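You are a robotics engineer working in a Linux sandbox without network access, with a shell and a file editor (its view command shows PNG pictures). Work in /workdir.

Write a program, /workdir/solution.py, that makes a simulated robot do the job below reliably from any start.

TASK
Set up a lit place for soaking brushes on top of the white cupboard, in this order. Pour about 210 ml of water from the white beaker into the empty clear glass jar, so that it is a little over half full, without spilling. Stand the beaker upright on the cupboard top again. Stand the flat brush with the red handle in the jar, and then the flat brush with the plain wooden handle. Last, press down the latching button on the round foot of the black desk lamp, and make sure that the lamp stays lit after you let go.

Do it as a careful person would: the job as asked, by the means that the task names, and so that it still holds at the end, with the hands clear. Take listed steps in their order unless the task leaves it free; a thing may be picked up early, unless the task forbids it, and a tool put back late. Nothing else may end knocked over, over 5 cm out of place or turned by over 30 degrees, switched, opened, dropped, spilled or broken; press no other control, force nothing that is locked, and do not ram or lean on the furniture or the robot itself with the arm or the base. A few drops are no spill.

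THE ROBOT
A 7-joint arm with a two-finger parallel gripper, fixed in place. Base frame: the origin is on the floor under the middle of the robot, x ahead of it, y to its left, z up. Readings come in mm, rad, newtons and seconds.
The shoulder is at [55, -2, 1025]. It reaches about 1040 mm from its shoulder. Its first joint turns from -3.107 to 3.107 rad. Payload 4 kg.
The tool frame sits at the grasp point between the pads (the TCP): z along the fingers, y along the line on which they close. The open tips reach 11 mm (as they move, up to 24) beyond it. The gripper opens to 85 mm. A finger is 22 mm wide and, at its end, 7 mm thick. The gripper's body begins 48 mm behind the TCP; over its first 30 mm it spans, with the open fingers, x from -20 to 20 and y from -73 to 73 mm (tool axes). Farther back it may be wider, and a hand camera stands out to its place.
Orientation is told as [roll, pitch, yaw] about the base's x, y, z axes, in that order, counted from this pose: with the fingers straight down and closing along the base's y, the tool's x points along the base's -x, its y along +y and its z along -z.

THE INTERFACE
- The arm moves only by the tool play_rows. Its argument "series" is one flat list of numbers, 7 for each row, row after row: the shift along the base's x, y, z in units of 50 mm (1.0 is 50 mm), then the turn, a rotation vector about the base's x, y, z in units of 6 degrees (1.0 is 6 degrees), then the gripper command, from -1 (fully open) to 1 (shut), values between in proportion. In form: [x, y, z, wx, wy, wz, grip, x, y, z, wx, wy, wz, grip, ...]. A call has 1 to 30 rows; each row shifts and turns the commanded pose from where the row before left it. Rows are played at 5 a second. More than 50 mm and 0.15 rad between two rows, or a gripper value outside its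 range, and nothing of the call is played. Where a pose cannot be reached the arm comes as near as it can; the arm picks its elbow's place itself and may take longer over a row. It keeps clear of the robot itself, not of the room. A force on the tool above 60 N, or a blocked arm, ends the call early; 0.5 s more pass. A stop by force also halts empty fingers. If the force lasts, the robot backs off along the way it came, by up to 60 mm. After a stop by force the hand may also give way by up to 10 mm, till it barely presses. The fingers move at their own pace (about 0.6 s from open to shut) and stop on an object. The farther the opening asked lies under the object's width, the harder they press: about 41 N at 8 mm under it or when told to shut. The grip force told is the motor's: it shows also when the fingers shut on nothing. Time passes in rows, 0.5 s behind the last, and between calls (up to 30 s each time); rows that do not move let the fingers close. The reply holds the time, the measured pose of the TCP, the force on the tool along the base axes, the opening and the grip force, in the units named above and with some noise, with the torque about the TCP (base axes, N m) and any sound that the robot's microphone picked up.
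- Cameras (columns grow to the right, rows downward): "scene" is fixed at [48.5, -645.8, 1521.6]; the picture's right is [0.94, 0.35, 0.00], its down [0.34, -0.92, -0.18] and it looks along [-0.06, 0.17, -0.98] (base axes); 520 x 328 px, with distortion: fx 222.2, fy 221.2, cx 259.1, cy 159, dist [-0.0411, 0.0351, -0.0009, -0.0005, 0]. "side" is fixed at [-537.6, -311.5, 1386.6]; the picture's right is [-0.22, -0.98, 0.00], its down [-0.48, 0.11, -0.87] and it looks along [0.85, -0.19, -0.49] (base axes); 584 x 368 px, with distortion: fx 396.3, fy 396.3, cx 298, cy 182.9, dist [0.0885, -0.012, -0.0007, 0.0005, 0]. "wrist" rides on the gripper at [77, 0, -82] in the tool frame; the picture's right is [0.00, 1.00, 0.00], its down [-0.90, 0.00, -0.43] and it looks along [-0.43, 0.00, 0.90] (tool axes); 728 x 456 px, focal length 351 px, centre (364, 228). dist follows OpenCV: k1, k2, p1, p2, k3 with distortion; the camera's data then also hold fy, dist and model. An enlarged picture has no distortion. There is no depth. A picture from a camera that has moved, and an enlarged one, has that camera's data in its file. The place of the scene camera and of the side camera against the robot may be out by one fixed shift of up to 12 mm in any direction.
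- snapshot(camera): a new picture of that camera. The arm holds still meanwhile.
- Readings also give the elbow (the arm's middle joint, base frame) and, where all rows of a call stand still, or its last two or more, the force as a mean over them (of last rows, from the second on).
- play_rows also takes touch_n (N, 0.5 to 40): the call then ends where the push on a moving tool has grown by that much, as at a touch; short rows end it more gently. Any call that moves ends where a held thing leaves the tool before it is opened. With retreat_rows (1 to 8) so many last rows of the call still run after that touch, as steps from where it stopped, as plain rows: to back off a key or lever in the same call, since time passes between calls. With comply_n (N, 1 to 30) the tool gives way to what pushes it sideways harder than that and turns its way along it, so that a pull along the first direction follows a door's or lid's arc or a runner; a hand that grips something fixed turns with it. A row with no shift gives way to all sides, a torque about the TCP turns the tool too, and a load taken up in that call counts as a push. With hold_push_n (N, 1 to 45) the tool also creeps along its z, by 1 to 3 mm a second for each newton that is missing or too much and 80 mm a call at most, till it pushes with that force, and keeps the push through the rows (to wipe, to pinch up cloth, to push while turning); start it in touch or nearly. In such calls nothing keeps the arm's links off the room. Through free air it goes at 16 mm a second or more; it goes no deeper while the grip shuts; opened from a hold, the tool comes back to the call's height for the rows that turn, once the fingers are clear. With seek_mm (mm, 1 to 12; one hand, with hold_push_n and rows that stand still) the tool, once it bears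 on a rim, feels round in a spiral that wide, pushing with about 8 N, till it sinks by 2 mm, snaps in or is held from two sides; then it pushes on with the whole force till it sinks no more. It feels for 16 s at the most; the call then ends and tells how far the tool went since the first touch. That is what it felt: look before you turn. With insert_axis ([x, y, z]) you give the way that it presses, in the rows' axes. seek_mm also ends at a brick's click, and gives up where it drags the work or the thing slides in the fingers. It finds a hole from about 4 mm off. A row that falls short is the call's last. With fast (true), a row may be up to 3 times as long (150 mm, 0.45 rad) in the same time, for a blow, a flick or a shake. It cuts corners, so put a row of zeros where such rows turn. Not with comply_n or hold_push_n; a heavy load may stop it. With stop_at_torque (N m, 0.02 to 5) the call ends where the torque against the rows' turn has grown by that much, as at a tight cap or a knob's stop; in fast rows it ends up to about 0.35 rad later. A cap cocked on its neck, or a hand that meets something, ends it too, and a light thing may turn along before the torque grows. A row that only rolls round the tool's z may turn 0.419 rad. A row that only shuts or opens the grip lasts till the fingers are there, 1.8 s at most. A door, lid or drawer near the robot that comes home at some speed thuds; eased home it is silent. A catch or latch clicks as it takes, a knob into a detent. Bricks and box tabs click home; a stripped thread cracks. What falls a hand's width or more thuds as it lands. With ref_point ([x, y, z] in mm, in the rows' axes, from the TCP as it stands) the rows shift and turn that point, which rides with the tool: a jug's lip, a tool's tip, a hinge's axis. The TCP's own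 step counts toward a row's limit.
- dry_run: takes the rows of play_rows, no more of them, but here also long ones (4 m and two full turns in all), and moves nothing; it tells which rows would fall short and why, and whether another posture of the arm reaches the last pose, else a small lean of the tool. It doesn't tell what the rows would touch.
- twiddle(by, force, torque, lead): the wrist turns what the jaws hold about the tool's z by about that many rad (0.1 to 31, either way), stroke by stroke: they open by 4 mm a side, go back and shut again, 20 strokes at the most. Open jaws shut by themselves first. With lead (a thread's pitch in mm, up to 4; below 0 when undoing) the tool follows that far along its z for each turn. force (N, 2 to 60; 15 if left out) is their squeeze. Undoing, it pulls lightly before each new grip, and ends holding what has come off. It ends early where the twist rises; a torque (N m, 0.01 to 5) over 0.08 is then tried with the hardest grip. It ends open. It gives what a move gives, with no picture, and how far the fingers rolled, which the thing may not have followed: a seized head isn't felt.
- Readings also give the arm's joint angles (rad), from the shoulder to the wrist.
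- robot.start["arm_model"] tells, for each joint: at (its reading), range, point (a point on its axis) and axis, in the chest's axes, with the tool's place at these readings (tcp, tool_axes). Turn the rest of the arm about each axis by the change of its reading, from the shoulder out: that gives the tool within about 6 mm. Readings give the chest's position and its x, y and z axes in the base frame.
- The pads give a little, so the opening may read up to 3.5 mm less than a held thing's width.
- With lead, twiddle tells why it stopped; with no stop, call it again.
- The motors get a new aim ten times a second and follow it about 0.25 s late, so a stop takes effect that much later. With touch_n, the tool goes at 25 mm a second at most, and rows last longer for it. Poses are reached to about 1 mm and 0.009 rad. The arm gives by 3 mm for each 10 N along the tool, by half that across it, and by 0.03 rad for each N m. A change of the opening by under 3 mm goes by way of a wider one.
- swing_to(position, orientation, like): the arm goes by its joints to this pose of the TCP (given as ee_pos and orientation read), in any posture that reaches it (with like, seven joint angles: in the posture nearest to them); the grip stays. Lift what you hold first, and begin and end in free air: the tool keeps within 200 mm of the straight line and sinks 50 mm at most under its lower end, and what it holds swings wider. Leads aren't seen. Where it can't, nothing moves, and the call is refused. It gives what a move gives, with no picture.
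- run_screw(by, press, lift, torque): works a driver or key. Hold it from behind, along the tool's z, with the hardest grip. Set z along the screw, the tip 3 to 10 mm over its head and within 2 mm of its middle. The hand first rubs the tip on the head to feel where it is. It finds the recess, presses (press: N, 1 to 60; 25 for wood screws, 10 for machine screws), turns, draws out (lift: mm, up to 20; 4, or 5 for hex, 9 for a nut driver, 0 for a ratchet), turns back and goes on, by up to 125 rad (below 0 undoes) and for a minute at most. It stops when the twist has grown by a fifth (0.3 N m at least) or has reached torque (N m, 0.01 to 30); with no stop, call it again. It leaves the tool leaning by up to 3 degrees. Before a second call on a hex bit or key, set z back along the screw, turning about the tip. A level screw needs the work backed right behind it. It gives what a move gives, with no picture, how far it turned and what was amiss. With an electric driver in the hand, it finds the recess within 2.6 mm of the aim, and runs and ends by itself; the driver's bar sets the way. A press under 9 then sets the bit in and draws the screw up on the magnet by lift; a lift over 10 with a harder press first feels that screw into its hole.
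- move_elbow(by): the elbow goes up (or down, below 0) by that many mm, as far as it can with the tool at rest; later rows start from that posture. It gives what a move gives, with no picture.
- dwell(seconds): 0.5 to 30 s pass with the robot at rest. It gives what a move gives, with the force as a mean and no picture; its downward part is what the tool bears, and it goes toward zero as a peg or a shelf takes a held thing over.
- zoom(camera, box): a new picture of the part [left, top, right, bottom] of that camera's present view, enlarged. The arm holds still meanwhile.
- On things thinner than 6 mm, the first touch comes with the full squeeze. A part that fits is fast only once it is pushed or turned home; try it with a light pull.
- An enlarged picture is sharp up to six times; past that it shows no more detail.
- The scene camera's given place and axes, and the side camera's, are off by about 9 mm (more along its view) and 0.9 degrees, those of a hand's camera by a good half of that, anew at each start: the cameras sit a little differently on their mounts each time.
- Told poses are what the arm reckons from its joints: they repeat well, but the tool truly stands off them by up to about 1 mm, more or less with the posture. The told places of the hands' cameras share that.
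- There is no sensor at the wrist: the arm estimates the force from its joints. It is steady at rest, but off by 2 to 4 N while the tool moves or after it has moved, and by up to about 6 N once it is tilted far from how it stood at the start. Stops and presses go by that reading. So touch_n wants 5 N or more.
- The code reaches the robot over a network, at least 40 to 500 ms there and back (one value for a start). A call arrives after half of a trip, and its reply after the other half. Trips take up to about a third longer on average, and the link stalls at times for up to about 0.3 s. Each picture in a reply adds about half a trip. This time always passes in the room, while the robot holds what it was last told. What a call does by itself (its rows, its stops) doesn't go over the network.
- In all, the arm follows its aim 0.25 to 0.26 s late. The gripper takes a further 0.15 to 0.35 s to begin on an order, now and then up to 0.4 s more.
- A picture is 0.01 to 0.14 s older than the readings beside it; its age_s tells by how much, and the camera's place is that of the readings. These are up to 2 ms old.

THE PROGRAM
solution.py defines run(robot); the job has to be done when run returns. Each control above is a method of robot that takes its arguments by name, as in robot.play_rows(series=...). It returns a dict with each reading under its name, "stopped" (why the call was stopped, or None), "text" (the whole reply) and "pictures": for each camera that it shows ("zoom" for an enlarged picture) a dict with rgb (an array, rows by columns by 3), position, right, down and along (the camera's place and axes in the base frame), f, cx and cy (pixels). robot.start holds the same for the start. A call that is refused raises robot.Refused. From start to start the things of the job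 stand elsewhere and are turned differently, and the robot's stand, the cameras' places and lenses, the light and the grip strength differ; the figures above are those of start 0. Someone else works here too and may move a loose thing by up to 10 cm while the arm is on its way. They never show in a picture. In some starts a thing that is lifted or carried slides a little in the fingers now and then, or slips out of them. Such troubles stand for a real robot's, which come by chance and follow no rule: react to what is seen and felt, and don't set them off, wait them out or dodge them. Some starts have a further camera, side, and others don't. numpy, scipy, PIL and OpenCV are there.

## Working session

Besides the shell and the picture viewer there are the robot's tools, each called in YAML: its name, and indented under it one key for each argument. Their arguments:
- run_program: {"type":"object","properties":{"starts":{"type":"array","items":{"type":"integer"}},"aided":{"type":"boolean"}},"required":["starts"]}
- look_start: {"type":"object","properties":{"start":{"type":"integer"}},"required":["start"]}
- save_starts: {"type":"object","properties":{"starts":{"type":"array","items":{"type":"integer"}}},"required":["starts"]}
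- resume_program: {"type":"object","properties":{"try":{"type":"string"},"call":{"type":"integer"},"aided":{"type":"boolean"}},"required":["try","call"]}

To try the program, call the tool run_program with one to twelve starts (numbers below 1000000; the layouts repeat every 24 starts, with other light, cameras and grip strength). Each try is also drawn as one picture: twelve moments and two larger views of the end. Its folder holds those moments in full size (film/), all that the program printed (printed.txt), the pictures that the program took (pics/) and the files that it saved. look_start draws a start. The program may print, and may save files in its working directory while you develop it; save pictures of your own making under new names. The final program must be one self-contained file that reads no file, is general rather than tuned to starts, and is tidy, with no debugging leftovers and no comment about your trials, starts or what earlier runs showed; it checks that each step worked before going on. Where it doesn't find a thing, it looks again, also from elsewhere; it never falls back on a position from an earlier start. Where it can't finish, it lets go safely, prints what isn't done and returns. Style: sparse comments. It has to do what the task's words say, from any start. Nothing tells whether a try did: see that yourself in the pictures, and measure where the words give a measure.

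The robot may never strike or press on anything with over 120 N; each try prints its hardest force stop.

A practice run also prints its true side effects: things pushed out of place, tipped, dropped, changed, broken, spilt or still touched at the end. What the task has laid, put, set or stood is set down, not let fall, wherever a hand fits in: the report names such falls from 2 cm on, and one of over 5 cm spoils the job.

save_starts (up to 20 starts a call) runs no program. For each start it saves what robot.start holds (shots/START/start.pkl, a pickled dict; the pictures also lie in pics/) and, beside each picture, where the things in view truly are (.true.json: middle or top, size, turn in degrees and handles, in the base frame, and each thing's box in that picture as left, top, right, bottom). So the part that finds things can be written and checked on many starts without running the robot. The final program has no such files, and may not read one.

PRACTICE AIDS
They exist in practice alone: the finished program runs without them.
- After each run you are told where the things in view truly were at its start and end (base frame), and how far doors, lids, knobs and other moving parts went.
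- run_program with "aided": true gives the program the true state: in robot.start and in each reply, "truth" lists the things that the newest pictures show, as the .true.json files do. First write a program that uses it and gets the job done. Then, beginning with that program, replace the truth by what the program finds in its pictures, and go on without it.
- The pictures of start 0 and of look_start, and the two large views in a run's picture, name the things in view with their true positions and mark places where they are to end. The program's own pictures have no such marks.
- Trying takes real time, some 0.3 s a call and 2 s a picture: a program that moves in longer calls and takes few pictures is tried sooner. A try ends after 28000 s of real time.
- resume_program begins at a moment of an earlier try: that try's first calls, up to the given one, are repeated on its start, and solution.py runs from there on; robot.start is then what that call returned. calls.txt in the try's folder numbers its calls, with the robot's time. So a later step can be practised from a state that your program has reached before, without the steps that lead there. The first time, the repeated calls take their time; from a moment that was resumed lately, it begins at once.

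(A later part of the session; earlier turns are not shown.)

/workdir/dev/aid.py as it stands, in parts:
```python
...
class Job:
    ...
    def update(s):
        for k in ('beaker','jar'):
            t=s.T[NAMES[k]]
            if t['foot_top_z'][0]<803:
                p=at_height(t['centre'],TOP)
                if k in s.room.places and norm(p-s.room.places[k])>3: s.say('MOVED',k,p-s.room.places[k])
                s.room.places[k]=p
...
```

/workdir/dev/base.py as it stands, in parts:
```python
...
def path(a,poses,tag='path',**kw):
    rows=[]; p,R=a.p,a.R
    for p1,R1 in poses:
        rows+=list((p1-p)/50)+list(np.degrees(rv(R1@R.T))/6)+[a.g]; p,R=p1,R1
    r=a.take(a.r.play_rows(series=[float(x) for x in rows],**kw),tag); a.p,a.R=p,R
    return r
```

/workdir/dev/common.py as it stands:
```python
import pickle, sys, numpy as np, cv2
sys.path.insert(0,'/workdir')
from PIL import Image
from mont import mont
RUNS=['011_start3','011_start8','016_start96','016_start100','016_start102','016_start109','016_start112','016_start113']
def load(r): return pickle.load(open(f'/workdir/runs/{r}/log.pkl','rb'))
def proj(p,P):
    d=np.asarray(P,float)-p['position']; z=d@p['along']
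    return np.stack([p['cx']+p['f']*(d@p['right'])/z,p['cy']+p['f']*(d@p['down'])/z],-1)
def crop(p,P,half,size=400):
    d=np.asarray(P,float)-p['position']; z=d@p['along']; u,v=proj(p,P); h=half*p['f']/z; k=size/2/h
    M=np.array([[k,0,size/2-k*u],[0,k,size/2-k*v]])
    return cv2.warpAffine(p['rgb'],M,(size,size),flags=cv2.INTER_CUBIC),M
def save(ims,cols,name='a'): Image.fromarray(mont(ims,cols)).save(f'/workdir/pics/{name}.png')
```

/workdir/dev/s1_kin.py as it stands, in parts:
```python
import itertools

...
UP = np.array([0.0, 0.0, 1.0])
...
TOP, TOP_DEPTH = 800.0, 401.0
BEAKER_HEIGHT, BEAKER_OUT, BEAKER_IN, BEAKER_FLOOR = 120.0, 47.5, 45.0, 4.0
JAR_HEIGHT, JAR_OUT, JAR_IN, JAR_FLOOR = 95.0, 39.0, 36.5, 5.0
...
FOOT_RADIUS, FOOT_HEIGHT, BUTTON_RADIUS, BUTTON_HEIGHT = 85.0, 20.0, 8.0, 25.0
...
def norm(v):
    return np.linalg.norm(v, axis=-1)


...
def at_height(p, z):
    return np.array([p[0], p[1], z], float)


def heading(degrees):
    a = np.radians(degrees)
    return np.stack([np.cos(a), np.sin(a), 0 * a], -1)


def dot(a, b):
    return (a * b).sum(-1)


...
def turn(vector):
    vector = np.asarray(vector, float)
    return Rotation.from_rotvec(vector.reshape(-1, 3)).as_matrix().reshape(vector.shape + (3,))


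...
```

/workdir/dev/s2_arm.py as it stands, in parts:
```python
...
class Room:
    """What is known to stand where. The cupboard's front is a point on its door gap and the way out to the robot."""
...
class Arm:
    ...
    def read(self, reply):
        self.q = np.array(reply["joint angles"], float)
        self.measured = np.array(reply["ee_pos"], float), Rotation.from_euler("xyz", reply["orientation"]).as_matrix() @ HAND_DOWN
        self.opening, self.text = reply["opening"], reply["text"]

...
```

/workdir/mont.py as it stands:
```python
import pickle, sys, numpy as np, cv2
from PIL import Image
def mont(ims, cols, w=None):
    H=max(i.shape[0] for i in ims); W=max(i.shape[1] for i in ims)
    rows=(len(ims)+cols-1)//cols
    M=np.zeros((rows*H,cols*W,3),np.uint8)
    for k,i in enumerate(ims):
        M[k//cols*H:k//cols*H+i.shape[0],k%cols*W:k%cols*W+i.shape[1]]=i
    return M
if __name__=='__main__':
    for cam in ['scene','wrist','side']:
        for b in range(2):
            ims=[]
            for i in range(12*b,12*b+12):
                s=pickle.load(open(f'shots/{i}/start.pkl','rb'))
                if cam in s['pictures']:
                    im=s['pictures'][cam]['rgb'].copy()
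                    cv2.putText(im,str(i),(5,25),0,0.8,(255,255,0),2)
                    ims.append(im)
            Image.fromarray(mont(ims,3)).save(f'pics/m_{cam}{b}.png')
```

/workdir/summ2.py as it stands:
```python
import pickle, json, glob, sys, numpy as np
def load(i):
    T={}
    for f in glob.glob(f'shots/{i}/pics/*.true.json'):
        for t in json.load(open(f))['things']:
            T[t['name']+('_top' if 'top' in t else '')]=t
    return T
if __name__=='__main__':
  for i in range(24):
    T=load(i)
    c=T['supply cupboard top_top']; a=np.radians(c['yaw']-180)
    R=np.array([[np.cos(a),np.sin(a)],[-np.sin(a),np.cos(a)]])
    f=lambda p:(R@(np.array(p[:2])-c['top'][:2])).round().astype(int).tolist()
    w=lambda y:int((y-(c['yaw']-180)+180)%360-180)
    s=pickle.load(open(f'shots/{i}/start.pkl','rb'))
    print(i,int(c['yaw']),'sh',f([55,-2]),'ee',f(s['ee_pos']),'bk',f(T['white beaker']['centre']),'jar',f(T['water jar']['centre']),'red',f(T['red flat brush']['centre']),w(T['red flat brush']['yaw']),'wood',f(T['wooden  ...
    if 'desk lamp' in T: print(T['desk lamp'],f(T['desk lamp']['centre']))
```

View /workdir/pics/a.png

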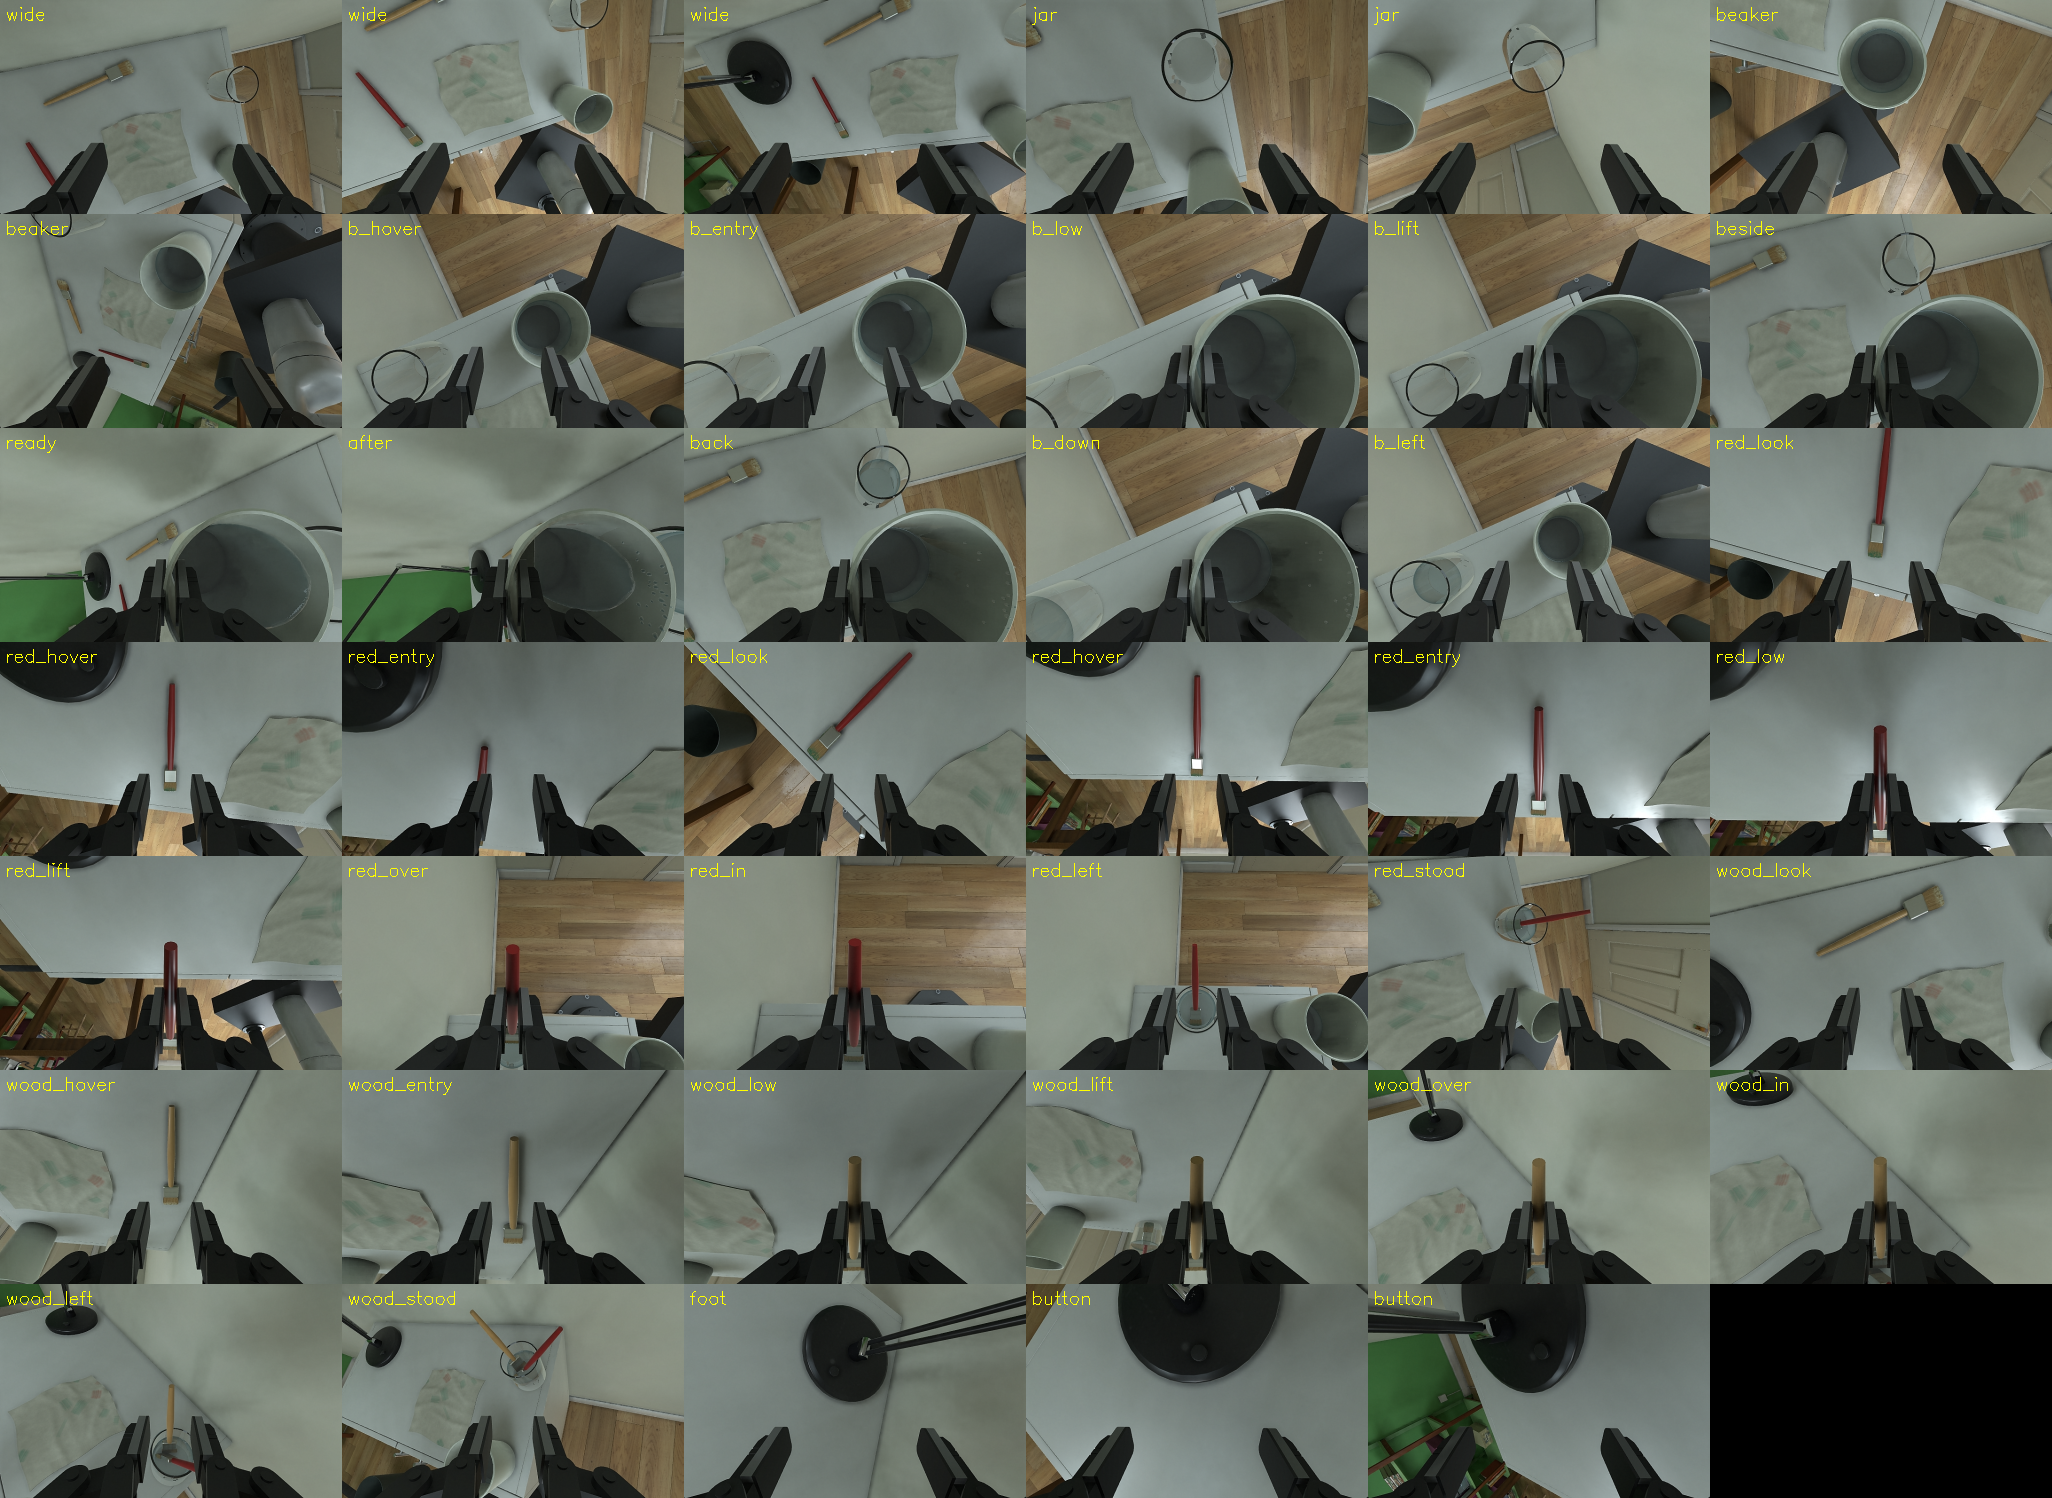

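```bash
cd /workdir && python - <<'E'
import sys; sys.path.insert(0,'dev')
from common import *
rows=[]
for r in RUNS:
    L=load(r); line=[]
    for key,name,z,R in (('jar','water jar',895,37.75),('beaker','white beaker',920,46)):
      for n,p,T,*_ in [e for e in L if e[0]==key][:2]:
        c=np.array(T[name]['centre'],float); a=np.radians(np.arange(0,360,1.)); rr=R+np.arange(-22,22,.4)
        P=np.stack([c[0]+rr[:,None]*np.cos(a),c[1]+rr[:,None]*np.sin(a),z+0*rr[:,None]*a],-1)
        uv=proj(p,P).astype(np.float32); im=cv2.remap(p['rgb'],uv[...,0],uv[...,1],cv2.INTER_LINEAR)
        im=np.clip(im*(200/np.percentile(im,97)),0,255).astype(np.uint8); rows.append(im)
print(len(rows)); save(rows,4)
E
```

```text
32
```

View /workdir/pics/a.png

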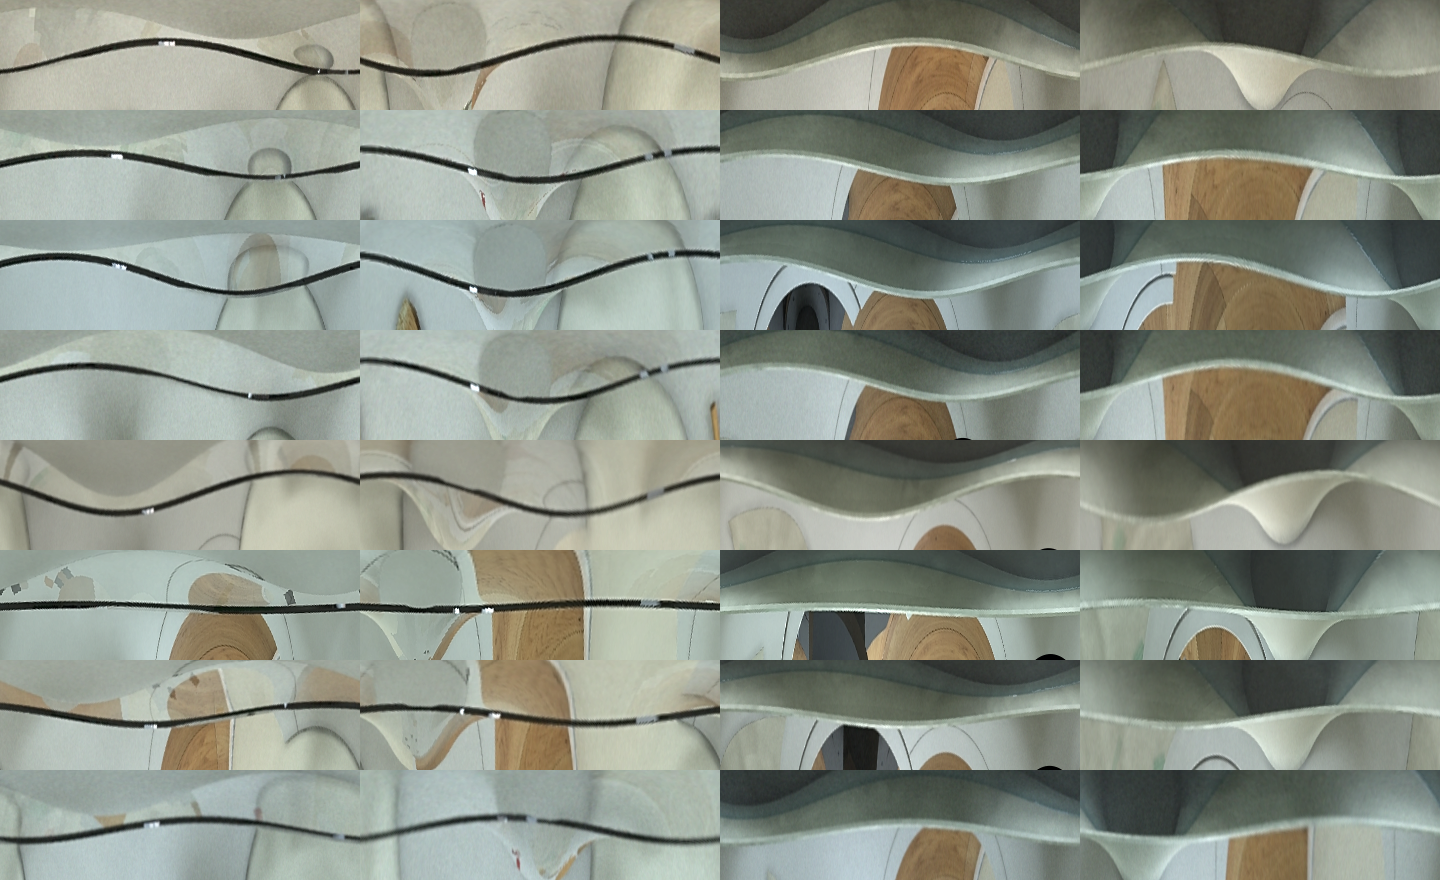

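```bash
cd /workdir && python - <<'E'
import sys; sys.path.insert(0,'dev')
from common import *
rows=[];held=[]
for r in ['011_start3','011_start8','016_start102','016_start109','016_start113']:
    L=load(r)
    for key,name in (('red','red flat brush'),('wood','wooden paste brush')):
        n,p,T,*_=[e for e in L if e[0]==key+'_look'][-1]
        t=T[name]; c=np.array(t['centre'],float); a=np.radians(t['yaw']); w=np.array([np.cos(a),np.sin(a),0]); s=np.array([-w[1],w[0],0])
        P=c+np.arange(-120,120,.33)[None,:,None]*w+np.arange(-24,24,.33)[:,None,None]*s
        uv=proj(p,P).astype(np.float32); im=cv2.remap(p['rgb'],uv[...,0],uv[...,1],cv2.INTER_LINEAR)
        rows.append(np.clip(im*(200/np.percentile(im,97)),0,255).astype(np.uint8))
        for tag in ('_lift','_over'):
            n,p,T,*_=[e for e in L if e[0]==key+tag][-1]
            im=p['rgb'][130:,328:401]; held.append(cv2.resize(np.clip(255*(im/np.percentile(p['rgb'],97))**.7,0,255).astype(np.uint8),None,fx=1.4,fy=1.8))
a=mont(rows,2); b=mont(held,20)
W=max(a.shape[1],b.shape[1]); pad=lambda x:np.pad(x,((0,0),(0,W-x.shape[1]),(0,0)))
Image.fromarray(np.vstack([pad(a),pad(b)])).save('pics/a.png')
E
```

```text
(no output)
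```

View /workdir/pics/a.png

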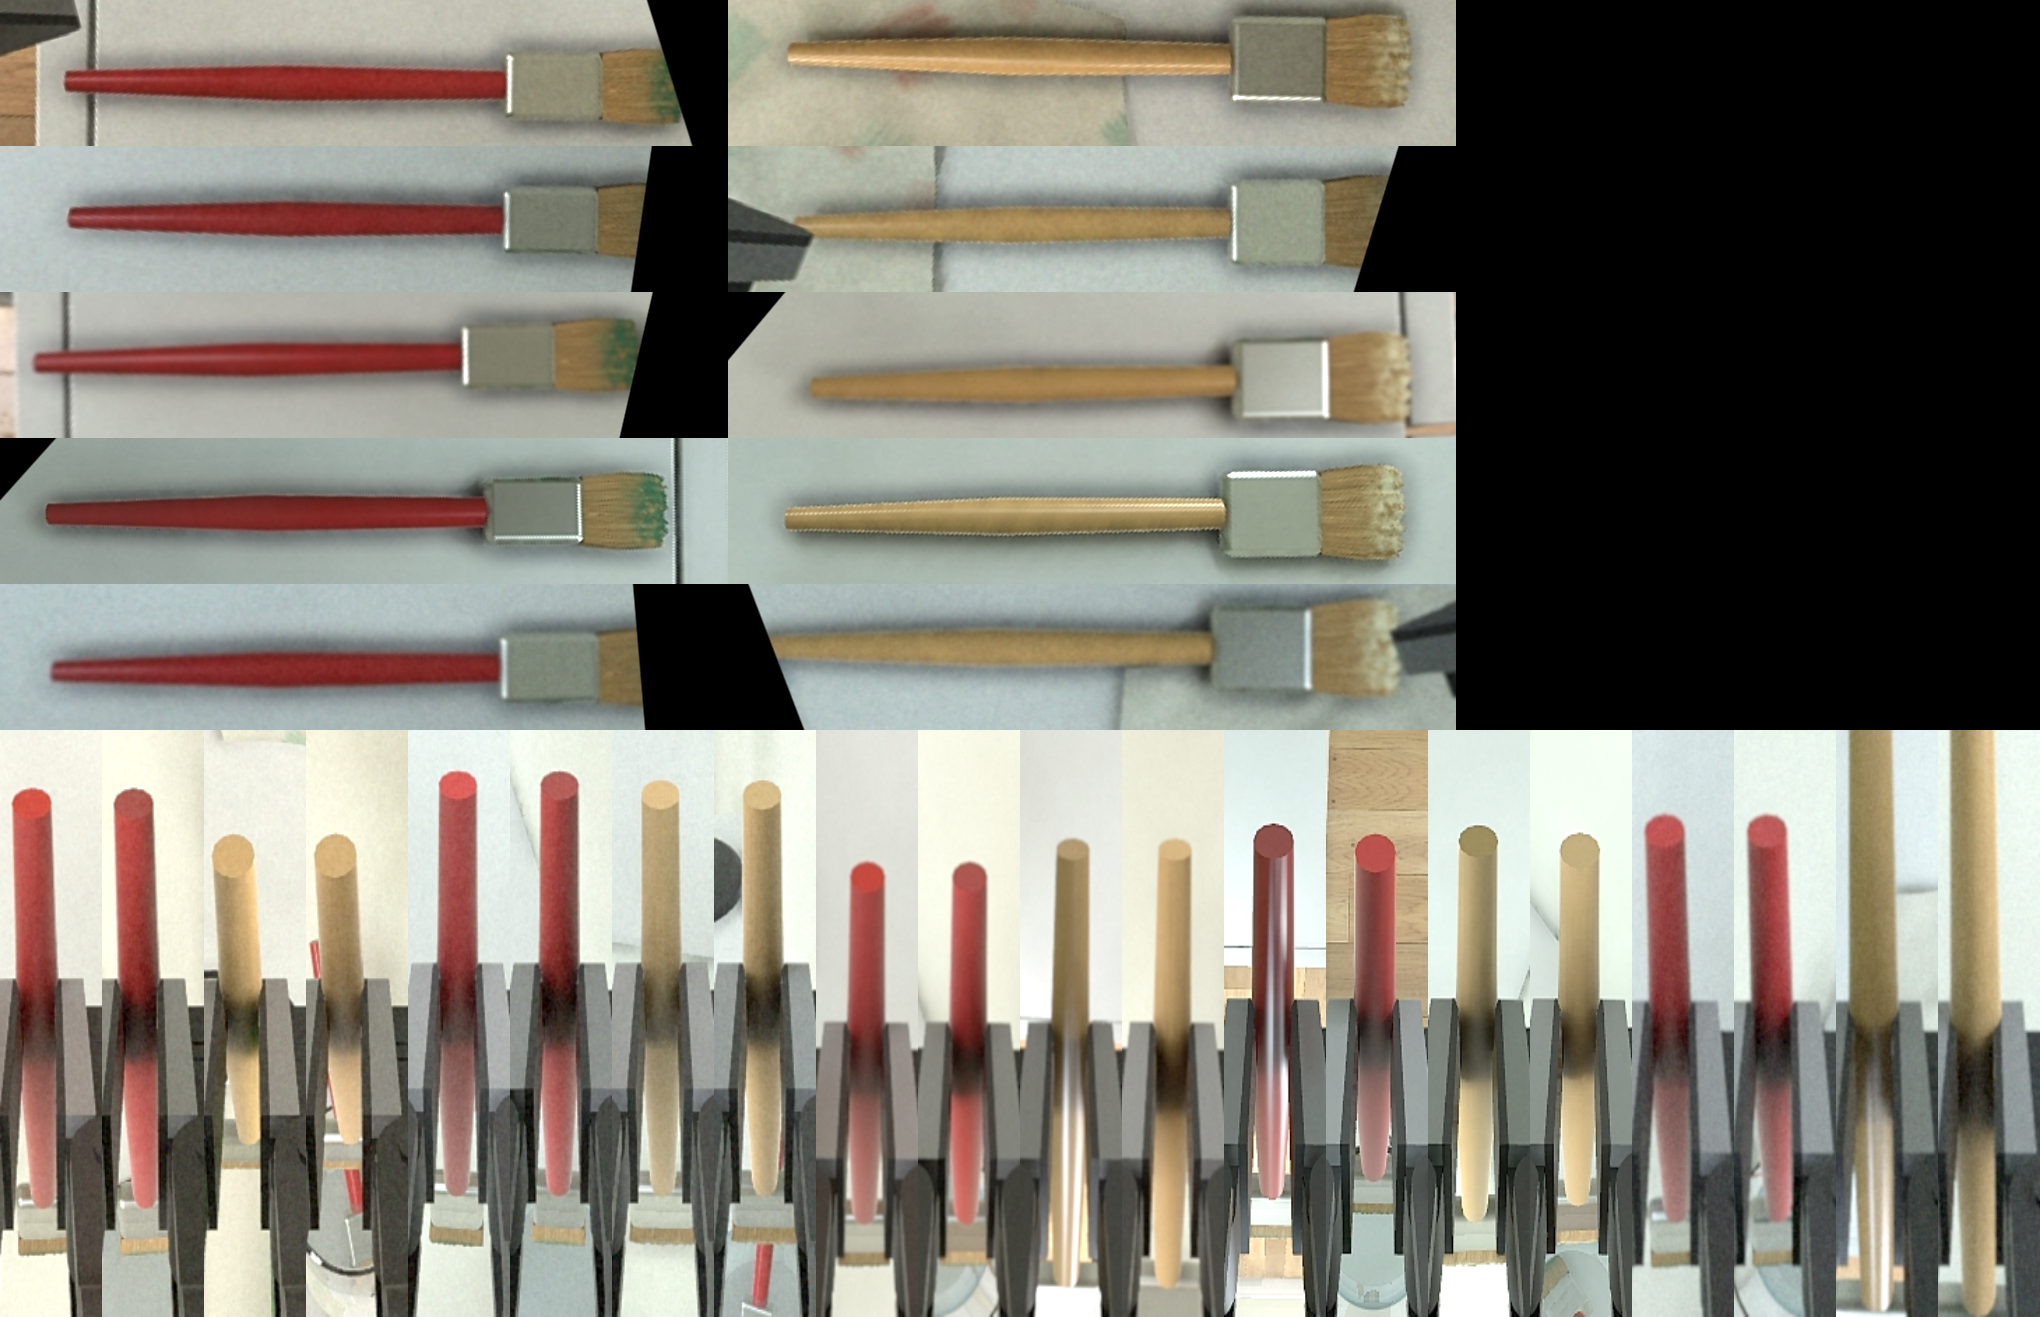

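```bash
cd /workdir && python - <<'E'
import sys; sys.path.insert(0,'dev')
from common import *
import summ2
s=pickle.load(open('shots/0/start.pkl','rb'))
print({k:(v if k!='rgb' else v.shape) for k,v in s['pictures']['scene'].items()})
print({k:(v if k!='rgb' else v.shape) for k,v in s['pictures']['wrist'].items()})
L=load('016_start109'); print([{k:(v if k!='rgb' else v.shape) for k,v in e[1].items()} for e in L if e[0] in('button_z','level_side')][:2])
# colours
np.set_printoptions(precision=2,suppress=True)
for r in RUNS:
    L=load(r); out=[]
    for n,p,T,*_ in L:
        if n=='wide':
            rgb=cv2.GaussianBlur(p['rgb'].astype(np.float32),(0,0),.7)+4; h=np.log(rgb[...,:2]/rgb[...,1:]); l=rgb.mean(2)
            m=(l>np.median(l))&(np.abs(h).max(2)<.25); w=np.median(h[m],0); h-=w
            red=(h[...,0]-h[...,1]>.5)&(l>30); wood=(h[...,1]>.25)&(h[...,0]>.1)&(l>50)
            out.append(f'w{w} L{np.median(l[m]):.0f} red{np.median(h[red],0)} wood{np.median(h[wood],0)}')
    print(r,out[1])
E
cat dev/t_ortho.py | head -30
```

```text
{'position': array([  48.5, -645.8, 1521.6]), 'right': array([0.9385, 0.3453, 0.    ]), 'down': array([ 0.3396, -0.9232, -0.1801]), 'along': array([-0.0622,  0.169 , -0.9836]), 'f': 222.2, 'cx': 259.1, 'cy': 159.0, 'fy': 221.2, 'dist': array([-0.0411,  0.0351, -0.0009, -0.0005,  0.    ]), 'model': 'radial', 'age_s': 0.07, 'rgb': (328, 520, 3)}
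{'position': array([  -3.1, -368.4, 1236. ]), 'right': array([-8.e-04,  1.e+00,  6.e-04]), 'down': array([9.034e-01, 4.000e-04, 4.288e-01]), 'along': array([ 4.288e-01,  9.000e-04, -9.034e-01]), 'f': 351.1, 'cx': 364.0, 'cy': 228.0, 'age_s': 0.029, 'rgb': (456, 728, 3)}
[{'position': array([-350.6, -559.3, 1265.6]), 'right': array([ 0.5444, -0.8388,  0.    ]), 'down': array([-0.298 , -0.1934, -0.9348]), 'along': array([ 0.7841,  0.5089, -0.3553]), 'f': 2044.0, 'cx': -305.5, 'cy': -222.5, 'age_s': 0.079, 'rgb': (372, 584, 3)}, {'position': array([692.4, -41.9, 988.3]), 'right': array([ 0.0011, -0.9741, -0.226 ]), 'down': array([-0.9953, -0.0228,  0.0936]), 'along': array([-0.0963,  0.2249, -0.9696]), 'f': 1067.2, 'cx': 367.0, 'cy': 480.3, 'age_s': 0.024, 'rgb': (456, 728, 3)}]
011_start3 w[0.01 0.08] L121 red[1.03 0.02] wood[0.24 0.31]
011_start8 w[-0.04  0.09] L122 red[nan nan] wood[0.24 0.29]
016_start96 w[-0.09  0.  ] L128 red[1.07 0.01] wood[0.24 0.31]
016_start100 w[-0.06  0.04] L124 red[1.04 0.01] wood[0.24 0.29]
016_start102 w[-0.01  0.06] L115 red[1.01 0.02] wood[0.24 0.31]
016_start109 w[-0.08  0.04] L140 red[1.03 0.03] wood[0.24 0.3 ]
016_start112 w[-0.05  0.04] L138 red[0.95 0.  ] wood[0.24 0.3 ]
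016_start113 w[-0.08  0.  ] L115 red[0.95 0.02] wood[0.24 0.33]
import pickle, numpy as np, cv2, sys, glob
from PIL import Image
sys.path.insert(0,'.')
from summ2 import load
from mont import mont
def proj(p,P):
    d=np.atleast_2d(P)-p['position']; z=d@p['along']; x=(d@p['right'])/z; y=(d@p['down'])/z
    if 'dist' in p:
        k1,k2,p1,p2,k3=p['dist']; r=x*x+y*y; f=1+k1*r+k2*r*r+k3*r**3
        x,y=x*f+2*p1*x*y+p2*(r+2*x*x),y*f+p1*(r+2*y*y)+2*p2*x*y
    return np.c_[p['cx']+p['f']*x,p['cy']+p.get('fy',p['f'])*y]
ims=[]
for i in (2,13,20,22,30,41,50,61):
    s=pickle.load(open(f'shots/{i}/start.pkl','rb')); T=load(i)
    c=T['supply cupboard top_top']; a=np.radians(c['yaw']-180)
    uu,vv=np.meshgrid(np.arange(-500,500,2.),np.arange(290,-290,-2.))
    P=np.c_[c['top'][0]+np.cos(a)*uu.ravel()-np.sin(a)*vv.ravel(),c['top'][1]+np.sin(a)*uu.ravel()+np.cos(a)*vv.ravel(),np.full(uu.size,800)]
    for cam in ('scene','wrist'):
        p=s['pictures'][cam]; uv=proj(p,P).astype(np.float32).reshape(*uu.shape,2)
        im=cv2.remap(p['rgb'],uv[...,0],uv[...,1],cv2.INTER_CUBIC)
        for u in (-395,395):
            for v in (-195,195): cv2.circle(im,(int((u+500)/2),int((290-v)/2)),2,(255,0,0),-1)
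        ims.append(im)
Image.fromarray(mont(ims,4)).save('pics/a.png')
S=[pickle.load(open(f,'rb')) for f in glob.glob('shots/*/start.pkl')]
print(len(S),sum('side' in s['pictures'] for s in S),{(s['pictures']['wrist']['f'],s['pictures']['wrist']['rgb'].shape,'dist' in s['pictures']['wrist']) for s in S},{s['pictures']['scene']['model'] for s in S})
numpy/_core/fromnumeric.py:3860: RuntimeWarning: Mean of empty slice.
  return _methods._mean(a, axis=axis, dtype=dtype,
numpy/_core/_methods.py:136: RuntimeWarning: invalid value encountered in divide
  ret = um.true_divide(
```

```bash
cd /workdir && cat > dev/s3_see.py <<'E'


# ---------------------------------------------------------------- seeing

def ramp(values, low, high):
    return np.clip((values - low) / (high - low), 0, 1)


def seen_mean(values, weights=1.0, least=0.0):
    """The mean along the last axis, where hidden values (nan) count as nought only if over 1 - least are hidden."""
    weights = np.broadcast_to(weights, values.shape)
    seen = np.where(np.isnan(values), 0, weights).sum(-1)
    return np.nansum(values * weights, -1) / np.maximum(seen, least * weights.sum(-1) + 1e-9)


class View:
    """A picture and its camera. mount holds the camera's shift and turn from its told place, and may be refined later."""

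    def __init__(self, picture, mount=np.zeros(6), fingers=False):
        self.picture, self.mount, self.f = picture, mount, picture["f"]
        self.told = np.array(picture["position"]), np.stack([picture[k] for k in ("right", "down", "along")], 1)
        rgb = cv2.GaussianBlur(picture["rgb"].astype(np.float32), (0, 0), 0.6) + 4
        light, hues = np.log(rgb.mean(2)), np.log(rgb[..., :2] / rgb[..., 1:])
        pale = (light > np.median(light)) & (np.abs(hues).max(2) < 0.2)
        if pale.mean() > 0.01:
            hues -= np.median(hues[pale], 0)
        self.light = light - np.percentile(light, 85)
        self.red, self.yellow = hues[..., 0], hues[..., 1]
        self.grey = 1 - ramp(np.abs(hues).sum(2), 0.22, 0.4)
        if fingers:
            dark = (self.light < -0.5) & (np.abs(hues).sum(2) < 0.4)
            dark[:len(dark) * 13 // 25] = False
            parts = ndimage.label(ndimage.binary_opening(dark, np.ones((7, 7))))[0]
            hidden = ndimage.maximum_filter(np.isin(parts, parts[-1][parts[-1] > 0]), 9)
            for layer in (self.light, self.red, self.yellow, self.grey):
                layer[hidden] = np.nan

    def pose(self, mount=None):
        mount = self.mount if mount is None else mount
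        return self.told[0] + self.told[1] @ mount[:3], self.told[1] @ turn(mount[3:])

    def pixel_size(self, point):
        return norm(point - self.told[0]) / self.f

    def pixels(self, points):
        position, axes = self.pose()
        local = (points - position) @ axes
        x, y = (local[..., k] / np.maximum(local[..., 2], 1.0) for k in (0, 1))
        if "dist" in self.picture:
            (k1, k2, p1, p2, k3), r = self.picture["dist"], x * x + y * y
            gain = np.where(r < 2.2, 1 + k1 * r + k2 * r ** 2 + k3 * r ** 3, 9)
            x, y = x * gain + 2 * p1 * x * y + p2 * (r + 2 * x * x), y * gain + p1 * (r + 2 * y * y) + 2 * p2 * x * y
        return np.stack([self.picture["cx"] + self.f * x, self.picture["cy"] + self.picture.get("fy", self.f) * y], -1)

    def on_plane(self, pixels, point, normal=UP, mount=None):
        position, axes = self.pose(mount)
        rays = np.c_[(pixels - [self.picture["cx"], self.picture["cy"]]) / self.f, np.ones(len(pixels))] @ axes.T
        return position + rays * ((point - position) @ normal / (rays @ normal))[:, None]

    def sample(self, layers, points):
        rows, columns = np.moveaxis(self.pixels(points)[..., ::-1], -1, 0) - 0.5
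        return [ndimage.map_coordinates(layer, [rows, columns], order=1, cval=np.nan) for layer in layers]


def find_front(views, shoulder):
    """The gap between the top and the doors: a thin dark line in white, with the robot and the floor on its outer side."""
    points = []
    for view in views:
        light = np.nan_to_num(view.light, nan=-3)
        around = ndimage.grey_closing(light, 5)
        line = (around - light > 0.07) & (around > -0.55) & (ndimage.minimum_filter(np.nan_to_num(view.grey), 3) > 0.5)
        pixels = np.argwhere(line)[:, ::-1] + 0.5
        found = view.on_plane(pixels, UP * TOP)
        points.append(found[(norm(found - view.told[0]) < 900) & ((found - view.told[0]) @ view.told[1][:, 2] > 0)])
    points, lines = np.vstack(points), []
    for out in heading(np.arange(0, 360, 0.5)):
        votes = ndimage.uniform_filter1d(np.histogram((shoulder - points) @ out, np.arange(100, 600, 2))[0] * 1.0, 2)
        lines.append((votes.max(), 100 + 2 * votes.argmax(), out))
    best = (0.0, None)
    for _, offset, out in sorted(lines, key=lambda line: -line[0])[:60]:
        middle = at_height(shoulder, TOP) - out * offset
        for width in (4, 2.5, 2):
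            near = points[np.abs((points - middle) @ out) < width]
            if len(near) < 30:
                break
            middle = near.mean(0)
            way = np.linalg.svd(near - middle, full_matrices=False)[2][0]
            out = np.cross(UP, way) * np.sign(np.cross(UP, way) @ out)
        else:
            along = np.unique(np.round((near - middle) @ way / 10)) * 10
            spots = middle + way * along[:, None, None] + out * np.array([-25, -60, -200, 130, 200])[:, None]
            white = np.concatenate([grey * ramp(light, -0.9, -0.6) for grey, light in
                                    (view.sample((view.grey, view.light), spots) for view in views)])
            inner, outer = seen_mean(white[:, :3].ravel()), seen_mean(1 - white[:, 3:].ravel())
            mark = 10 * len(along) * ramp(inner, 0.4, 0.8) * ramp(outer, 0.3, 0.7)
            if mark > max(best[0], 130):
                best = mark, (middle, out)
    return best[1]


class Ring(NamedTuple):
    """A round edge: a dark band, or a step from dark inside to light outside."""
    radius: float
    height: float
    spread: float
    contrast: float
    band: bool = False
    darkest: float = -9.0

    def strength(self, at, spread):
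        """at(r) gives the lightness and the greyness at radius r, counted from the edge."""
        (inner, _), (outer, grey) = at(-spread), at(spread)
        if self.band:
            return np.minimum(inner, outer) - at(0)[0]
        return (outer - inner) * grey * (at(-4 * spread)[0] > self.darkest)


RINGS = {"jar": Ring(37.75, JAR_HEIGHT, 2.6, 0.45, band=True), "beaker": Ring(BEAKER_IN, BEAKER_HEIGHT, 1.1, 0.12, darkest=-1.35),
         "foot": Ring(FOOT_RADIUS - 1, 12, 5.0, 0.9)}


def search_ring(view, ring, middle, axes, spans):
    """The best place for a ring within a level rectangle, and the share of the ring that shows there."""
    middle = at_height(middle, TOP + ring.height)
    size = max(norm(view.told[0][2] - middle[2]) * 1.15, 150) / view.f
    spread = max(ring.spread, size * (2.0 if ring.band else 1.0))
    cell = max(spread / 2.5, 0.9)
    pad = int((ring.radius + spread) / cell) + 2
    a, b = (np.arange(-int(span / cell) - pad, int(span / cell) + pad + 1) * cell for span in spans)
    layers = view.sample((view.light, view.grey), middle + a[:, None, None] * axes[0] + b[None, :, None] * axes[1])
    total = count = 0
    for way in heading(np.arange(0, 360, 7.5)):
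        def at(offset):
            i, j = np.round(pad + way[:2] * (ring.radius + offset) / cell).astype(int)
            return [layer[i:len(a) - 2 * pad + i, j:len(b) - 2 * pad + j] for layer in layers]

        strength = np.clip(ring.strength(at, spread) / ring.contrast, -0.3, 1)
        total, count = total + np.nan_to_num(strength), count + np.isfinite(strength)
    share = total / np.maximum(count, 32)
    i, j = np.unravel_index(share.argmax(), share.shape)
    return middle + a[i + pad] * axes[0] + b[j + pad] * axes[1], share[i, j]


def ring_edges(view, ring, centre, ways, reach):
    """The pixels at which the ring's edge shows within reach of where it is expected, one for each way out at most."""
    spread = max(ring.spread, view.pixel_size(centre) * (2.0 if ring.band else 0.9))
    radii = ring.radius + np.linspace(-reach, reach, 41)
    strength = np.nan_to_num(ring.strength(lambda offset: view.sample(
        (view.light, view.grey), centre + ways[:, None] * (radii + offset)[:, None]), spread))
    peak, where = strength.max(1, keepdims=True), strength.argmax(1)[:, None]
    weight = np.maximum(strength - 0.6 * peak, 0) * (np.abs(radii - radii[where]) < 1.5 * spread)
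    good = (peak[:, 0] > 0.5 * ring.contrast) & (np.abs(where[:, 0] - 20) < 19)
    return view.pixels(centre + ways[good] * (weight[good] @ radii / weight[good].sum(1))[:, None])


def circle_through(points):
    flat = points[:, :2] - points[0, :2]
    x, y, c = np.linalg.lstsq(np.c_[2 * flat, np.ones(len(flat))], (flat ** 2).sum(1), rcond=None)[0]
    return points[0] + [x, y, 0], np.sqrt(c + x * x + y * y)


def trace_ring(view, ring, centre):
    """The edge pixels of a level ring that has been found roughly, or None."""
    radius, size = ring.radius, view.pixel_size(centre)
    for reach in (3.0, 2.0):
        pixels = ring_edges(view, ring._replace(radius=radius), centre, heading(np.arange(0, 360, 4)), max(reach * size, reach, ring.spread))
        for width in (2.5, 1.5, 0.9):
            if len(pixels) < 36:
                return None
            points = view.on_plane(pixels, centre)
            centre, radius = circle_through(points)
            pixels = pixels[np.abs(norm(points - centre) - radius) < width * max(size, 0.6, ring.spread / 4)]
    return pixels if len(pixels) >= 36 and abs(radius / ring.radius - 1) < 0.08 else None


def ring_place(view, ring, pixels, mount=None):
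    centre, radius = circle_through(view.on_plane(pixels, UP * (TOP + ring.height), mount=mount))
    return at_height(centre, TOP), radius - ring.radius


def fit_mount(series):
    """The camera's offset with which the sightings (view, ring, pixels) of each series agree best."""
    def errors(x):
        found = [x[:3] / 4.5, x[3:6] / 0.008, x[6:] / 0.3]
        for sightings, oversize in zip(series, x[6:]):
            places, radii = (np.array(v) for v in zip(*(ring_place(*sighting, x[:6]) for sighting in sightings)))
            doubt = np.array([view.pixel_size(places[0]) * (90 / len(pixels)) ** 2 for view, _, pixels in sightings])
            weight = 1 / np.hypot(0.5, 0.4 * doubt)
            found += [((places - weight ** 2 @ places / (weight ** 2).sum()) * weight[:, None])[:, :2].ravel(),
                      (radii - oversize) / np.hypot(0.1, 0.2 * doubt)]
        return np.concatenate(found)

    return least_squares(errors, np.zeros(6 + len(series)), loss="soft_l1", f_scale=2.0, x_scale="jac").x[:6]
E
sed -i 's/^import itertools$/import itertools\nfrom typing import NamedTuple/' dev/s1_kin.py
cat >> dev/common.py <<'E'
def lib(*more):
    g={}
    exec(compile(''.join(open(f'/workdir/dev/{n}.py').read() for n in ('s1_kin','s2_arm','s3_see','s4_plans')+more),'lib','exec'),g); return g
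np.set_printoptions(precision=2,suppress=True,linewidth=200)
def cupboard(T):
    c=T['supply cupboard top_top']; a=np.radians(c['yaw']-180.); U=np.array([np.cos(a),np.sin(a),0]); return np.array(c['top'],float),U,np.cross([0,0,1.],U)
E
cat > dev/t_front.py <<'E'
from common import *
globals().update(lib()); import summ2, time, glob, os
os.chdir('/workdir')
out=[]
for i in sorted(int(f.split('/')[1]) for f in glob.glob('shots/*/start.pkl')):
    s=pickle.load(open(f'shots/{i}/start.pkl','rb')); T=summ2.load(i); C,U,V=cupboard(T); sh=np.array([55,-2,1025.])
    t=time.time(); v=View(s['pictures']['wrist'],fingers=True); f=find_front([v],sh); t=time.time()-t
    if f is None: print(i,'NONE'); continue
    room=Room(*f,[]); feet=[]
    for cam,p in s['pictures'].items():
        w=v if cam=='wrist' else View(p)
        c,share=search_ring(w,RINGS['foot'],room.front+room.along*(dot(sh-room.front,room.along))-room.out*200,(room.along,room.out),(900,150))
        feet.append(f"{cam[:2]} {share:.2f} {norm((c-C-250*U+90*V)[:2]):4.0f}")
    print(i,f'v {(f[0]-C)@V:.1f} ang {np.degrees(np.arctan2(f[1]@U,f[1]@V)):.2f} t{t:.1f}',*feet)
E
cd dev && python t_front.py
```

```text
Traceback (most recent call last):
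  File "/workdir/dev/t_front.py", line 12, in <module>
    c,share=search_ring(w,RINGS['foot'],room.front+room.along*(dot(sh-room.front,room.along))-room.out*200,(room.along,room.out),(900,150))
            ~~~~~~~~~~~^^^^^^^^^^^^^^^^^^^^^^^^^^^^^^^^^^^^^^^^^^^^^^^^^^^^^^^^^^^^^^^^^^^^^^^^^^^^^^^^^^^^^^^^^^^^^^^^^^^^^^^^^^^^^^^^^^^^
  File "lib", line 509, in search_ring
  File "lib", line 36, in norm
numpy.exceptions.AxisError: axis -1 is out of bounds for array of dimension 0
```

```bash
cd /workdir/dev && sed -i 's/size = max(norm(view.told\[0\]\[2\] - middle\[2\]) \* 1.15, 150)/size = max(1.15 * (view.told[0][2] - middle[2]), 150)/' s3_see.py && python t_front.py
```

```text
0 v 194.9 ang -0.16 t0.1 sc 0.75   26 wr 0.24  594 si 0.65   18
1 v 206.8 ang 0.32 t0.1 sc 0.82   38 wr 0.80   16 si 0.66   41
2 v 206.4 ang -0.09 t0.1 sc 0.80   86 wr 0.18  114 si 0.67   18
3 v 200.9 ang -0.43 t0.1 sc 0.90   29 wr 0.19  176 si 0.66   26
4 v 200.5 ang -0.52 t0.1 sc 0.65   36 wr 0.24  607 si 0.68   22
5 v 201.0 ang -0.00 t0.1 sc 0.76   17 wr 0.81   14 si 0.67   40
6 v 201.5 ang 0.61 t0.1 sc 0.83   67 wr 0.71   18 si 0.64    6
7 v 208.0 ang -0.36 t0.1 sc 0.84   26 wr 0.23  570 si 0.65   64
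8 v 204.4 ang -0.20 t0.1 sc 0.90   13 wr 0.28  523 si 0.76   40
9 v 204.6 ang 0.19 t0.1 sc 0.88   14 wr 0.74    7 si 0.69   51
10 v 203.3 ang 0.22 t0.1 sc 0.91   18 wr 0.23  524 si 0.64    8
11 v 196.3 ang 0.74 t0.1 sc 0.91   16 wr 0.14  132 si 0.66   14
12 v 202.2 ang 0.46 t0.1 sc 0.86   13 wr 0.13  144 si 0.66   22
13 v 198.9 ang -0.11 t0.1 sc 0.71   15 wr 0.23  742 si 0.65   16
14 v 198.1 ang -0.52 t0.1 sc 0.91    7 wr 0.79    5 si 0.63   33
15 v 196.2 ang -0.13 t0.1 sc 0.92   22 wr 0.25  749 si 0.68   22
16 v 203.7 ang 0.15 t0.1 sc 0.78   20 wr 0.95   18 si 0.66   48
17 v 205.0 ang -0.14 t0.1 sc 0.80    7 wr 0.78   13 si 0.62   21
18 v 201.9 ang -0.10 t0.1 sc 0.58   19 wr 0.25  758 si 0.65   39
19 v 204.6 ang 0.41 t0.1 sc 0.94   21 wr 0.71   11 si 0.62   12
20 v 204.3 ang -0.35 t0.1 sc 0.86   25 wr 0.20  549 si 0.68   46
21 v 201.1 ang 0.32 t0.1 sc 0.81   19 wr 0.17  238 si 0.74   69
22 v 199.3 ang 0.20 t0.1 sc 0.64   25 wr 0.22  540 si 0.67   31
23 v 203.3 ang -0.19 t0.1 sc 0.87   22 wr 0.76    8 si 0.67   26
24 v 208.6 ang 0.77 t0.1 sc 0.94   16 wr 0.66   17 si 0.59   78
25 v 203.9 ang 0.53 t0.1 sc 0.88    7 wr 0.20  176 si 0.67   27
26 v 201.9 ang -0.07 t0.1 sc 0.96   24 wr 0.18  762 si 0.69   40
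27 v 201.4 ang 0.16 t0.1 sc 0.86   20 wr 0.96   19 si 0.66   60
28 v 200.2 ang 0.13 t0.1 sc 0.73   29 wr 0.20  152 si 0.62   49
29 v 198.8 ang -0.09 t0.1 sc 0.90    8 wr 0.30  569 si 0.68   51
30 v 203.3 ang 0.42 t0.1 sc 0.84   24 wr 0.69   10 si 0.67   34
31 v 196.0 ang -0.24 t0.1 sc 0.74   27 wr 0.23  550 si 0.72   23
33 v 206.0 ang -0.66 t0.1 sc 0.89   23 wr 0.95   17 si 0.63   23
34 v 198.6 ang -0.22 t0.1 sc 0.83   22 wr 0.76    5 si 0.61   23
35 v 197.5 ang -0.25 t0.1 sc 0.88   19 wr 0.24  509 si 0.63   22
36 v 208.7 ang -0.14 t0.1 sc 0.84   13 wr 0.98   31 si 0.62   15
37 v 195.3 ang 0.37 t0.1 sc 0.86   10 wr 0.90    8 si 0.67   35
38 v 205.3 ang 0.28 t0.1 sc 0.84   15 wr 0.87   21 si 0.57   16
39 v 206.8 ang -0.13 t0.1 sc 0.90   29 wr 0.25  767 si 0.63   56
40 v 199.8 ang 0.08 t0.1 sc 0.87   34 wr 0.68   14 si 0.59    6
41 v 201.3 ang -0.08 t0.1 sc 0.93    8 wr 0.71   11 si 0.66   11
42 v 202.8 ang 0.18 t0.1 sc 0.65   14 wr 0.13  351 si 0.70   47
43 v 207.1 ang -0.10 t0.1 sc 0.69    8 wr 0.24  631 si 0.65   55
44 v 204.9 ang -0.53 t0.1 sc 0.85   24 wr 0.23  536 si 0.62    7
45 v 197.8 ang -0.30 t0.1 sc 0.85   32 wr 0.19  164 si 0.61   41
46 v 214.0 ang -1.02 t0.1 sc 0.85    6 wr 0.22  751 si 0.62   34
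47 v 203.2 ang -0.07 t0.1 sc 0.83   28 wr 0.24  584 si 0.65   18
48 v 208.4 ang 0.24 t0.1 sc 0.66    3 wr 0.12  852 si 0.74   40
49 v 202.5 ang -0.42 t0.1 sc 0.82   15 wr 0.14  185 si 0.61   22
50 v 195.2 ang 0.26 t0.1 sc 0.96   26 wr 0.17  106 si 0.68   48
51 v 205.5 ang 0.26 t0.1 sc 0.90   13 wr 0.84   14 si 0.68   83
52 v 203.4 ang -0.38 t0.1 sc 0.92   19 wr 0.25  503 si 0.69   39
53 v 212.2 ang 0.01 t0.1 sc 0.89   22 wr 0.67   11 si 0.63   29
54 v 200.2 ang -0.03 t0.1 sc 0.69   13 wr 0.24  555 si 0.63   38
55 v 203.0 ang -0.21 t0.1 sc 0.70   13 wr 0.24  758 si 0.68   42
57 v 212.3 ang -0.35 t0.1 sc 0.69   16 wr 0.26  777 si 0.63   15
58 v 203.8 ang -0.36 t0.1 sc 0.82   18 wr 0.93   10 si 0.62   28
59 v 200.4 ang 0.16 t0.1 sc 0.93   23 wr 0.21  538 si 0.68   28
60 v 207.3 ang -0.13 t0.1 sc 0.69    8 wr 0.90   17 si 0.68   32
61 v 195.0 ang 0.34 t0.1 sc 0.88   33 wr 0.18  130 si 0.62   22
62 v 198.1 ang -0.05 t0.1 sc 0.89   22 wr 0.79    6 si 0.64   39
63 v 194.2 ang 0.12 t0.1 sc 0.89   28 wr 0.87   10 si 0.68   35
64 v 201.8 ang -0.58 t0.1 sc 0.79   27 wr 0.23  755 si 0.62   26
65 v 199.3 ang 0.43 t0.1 sc 0.79   11 wr 0.21  551 si 0.75   46
```

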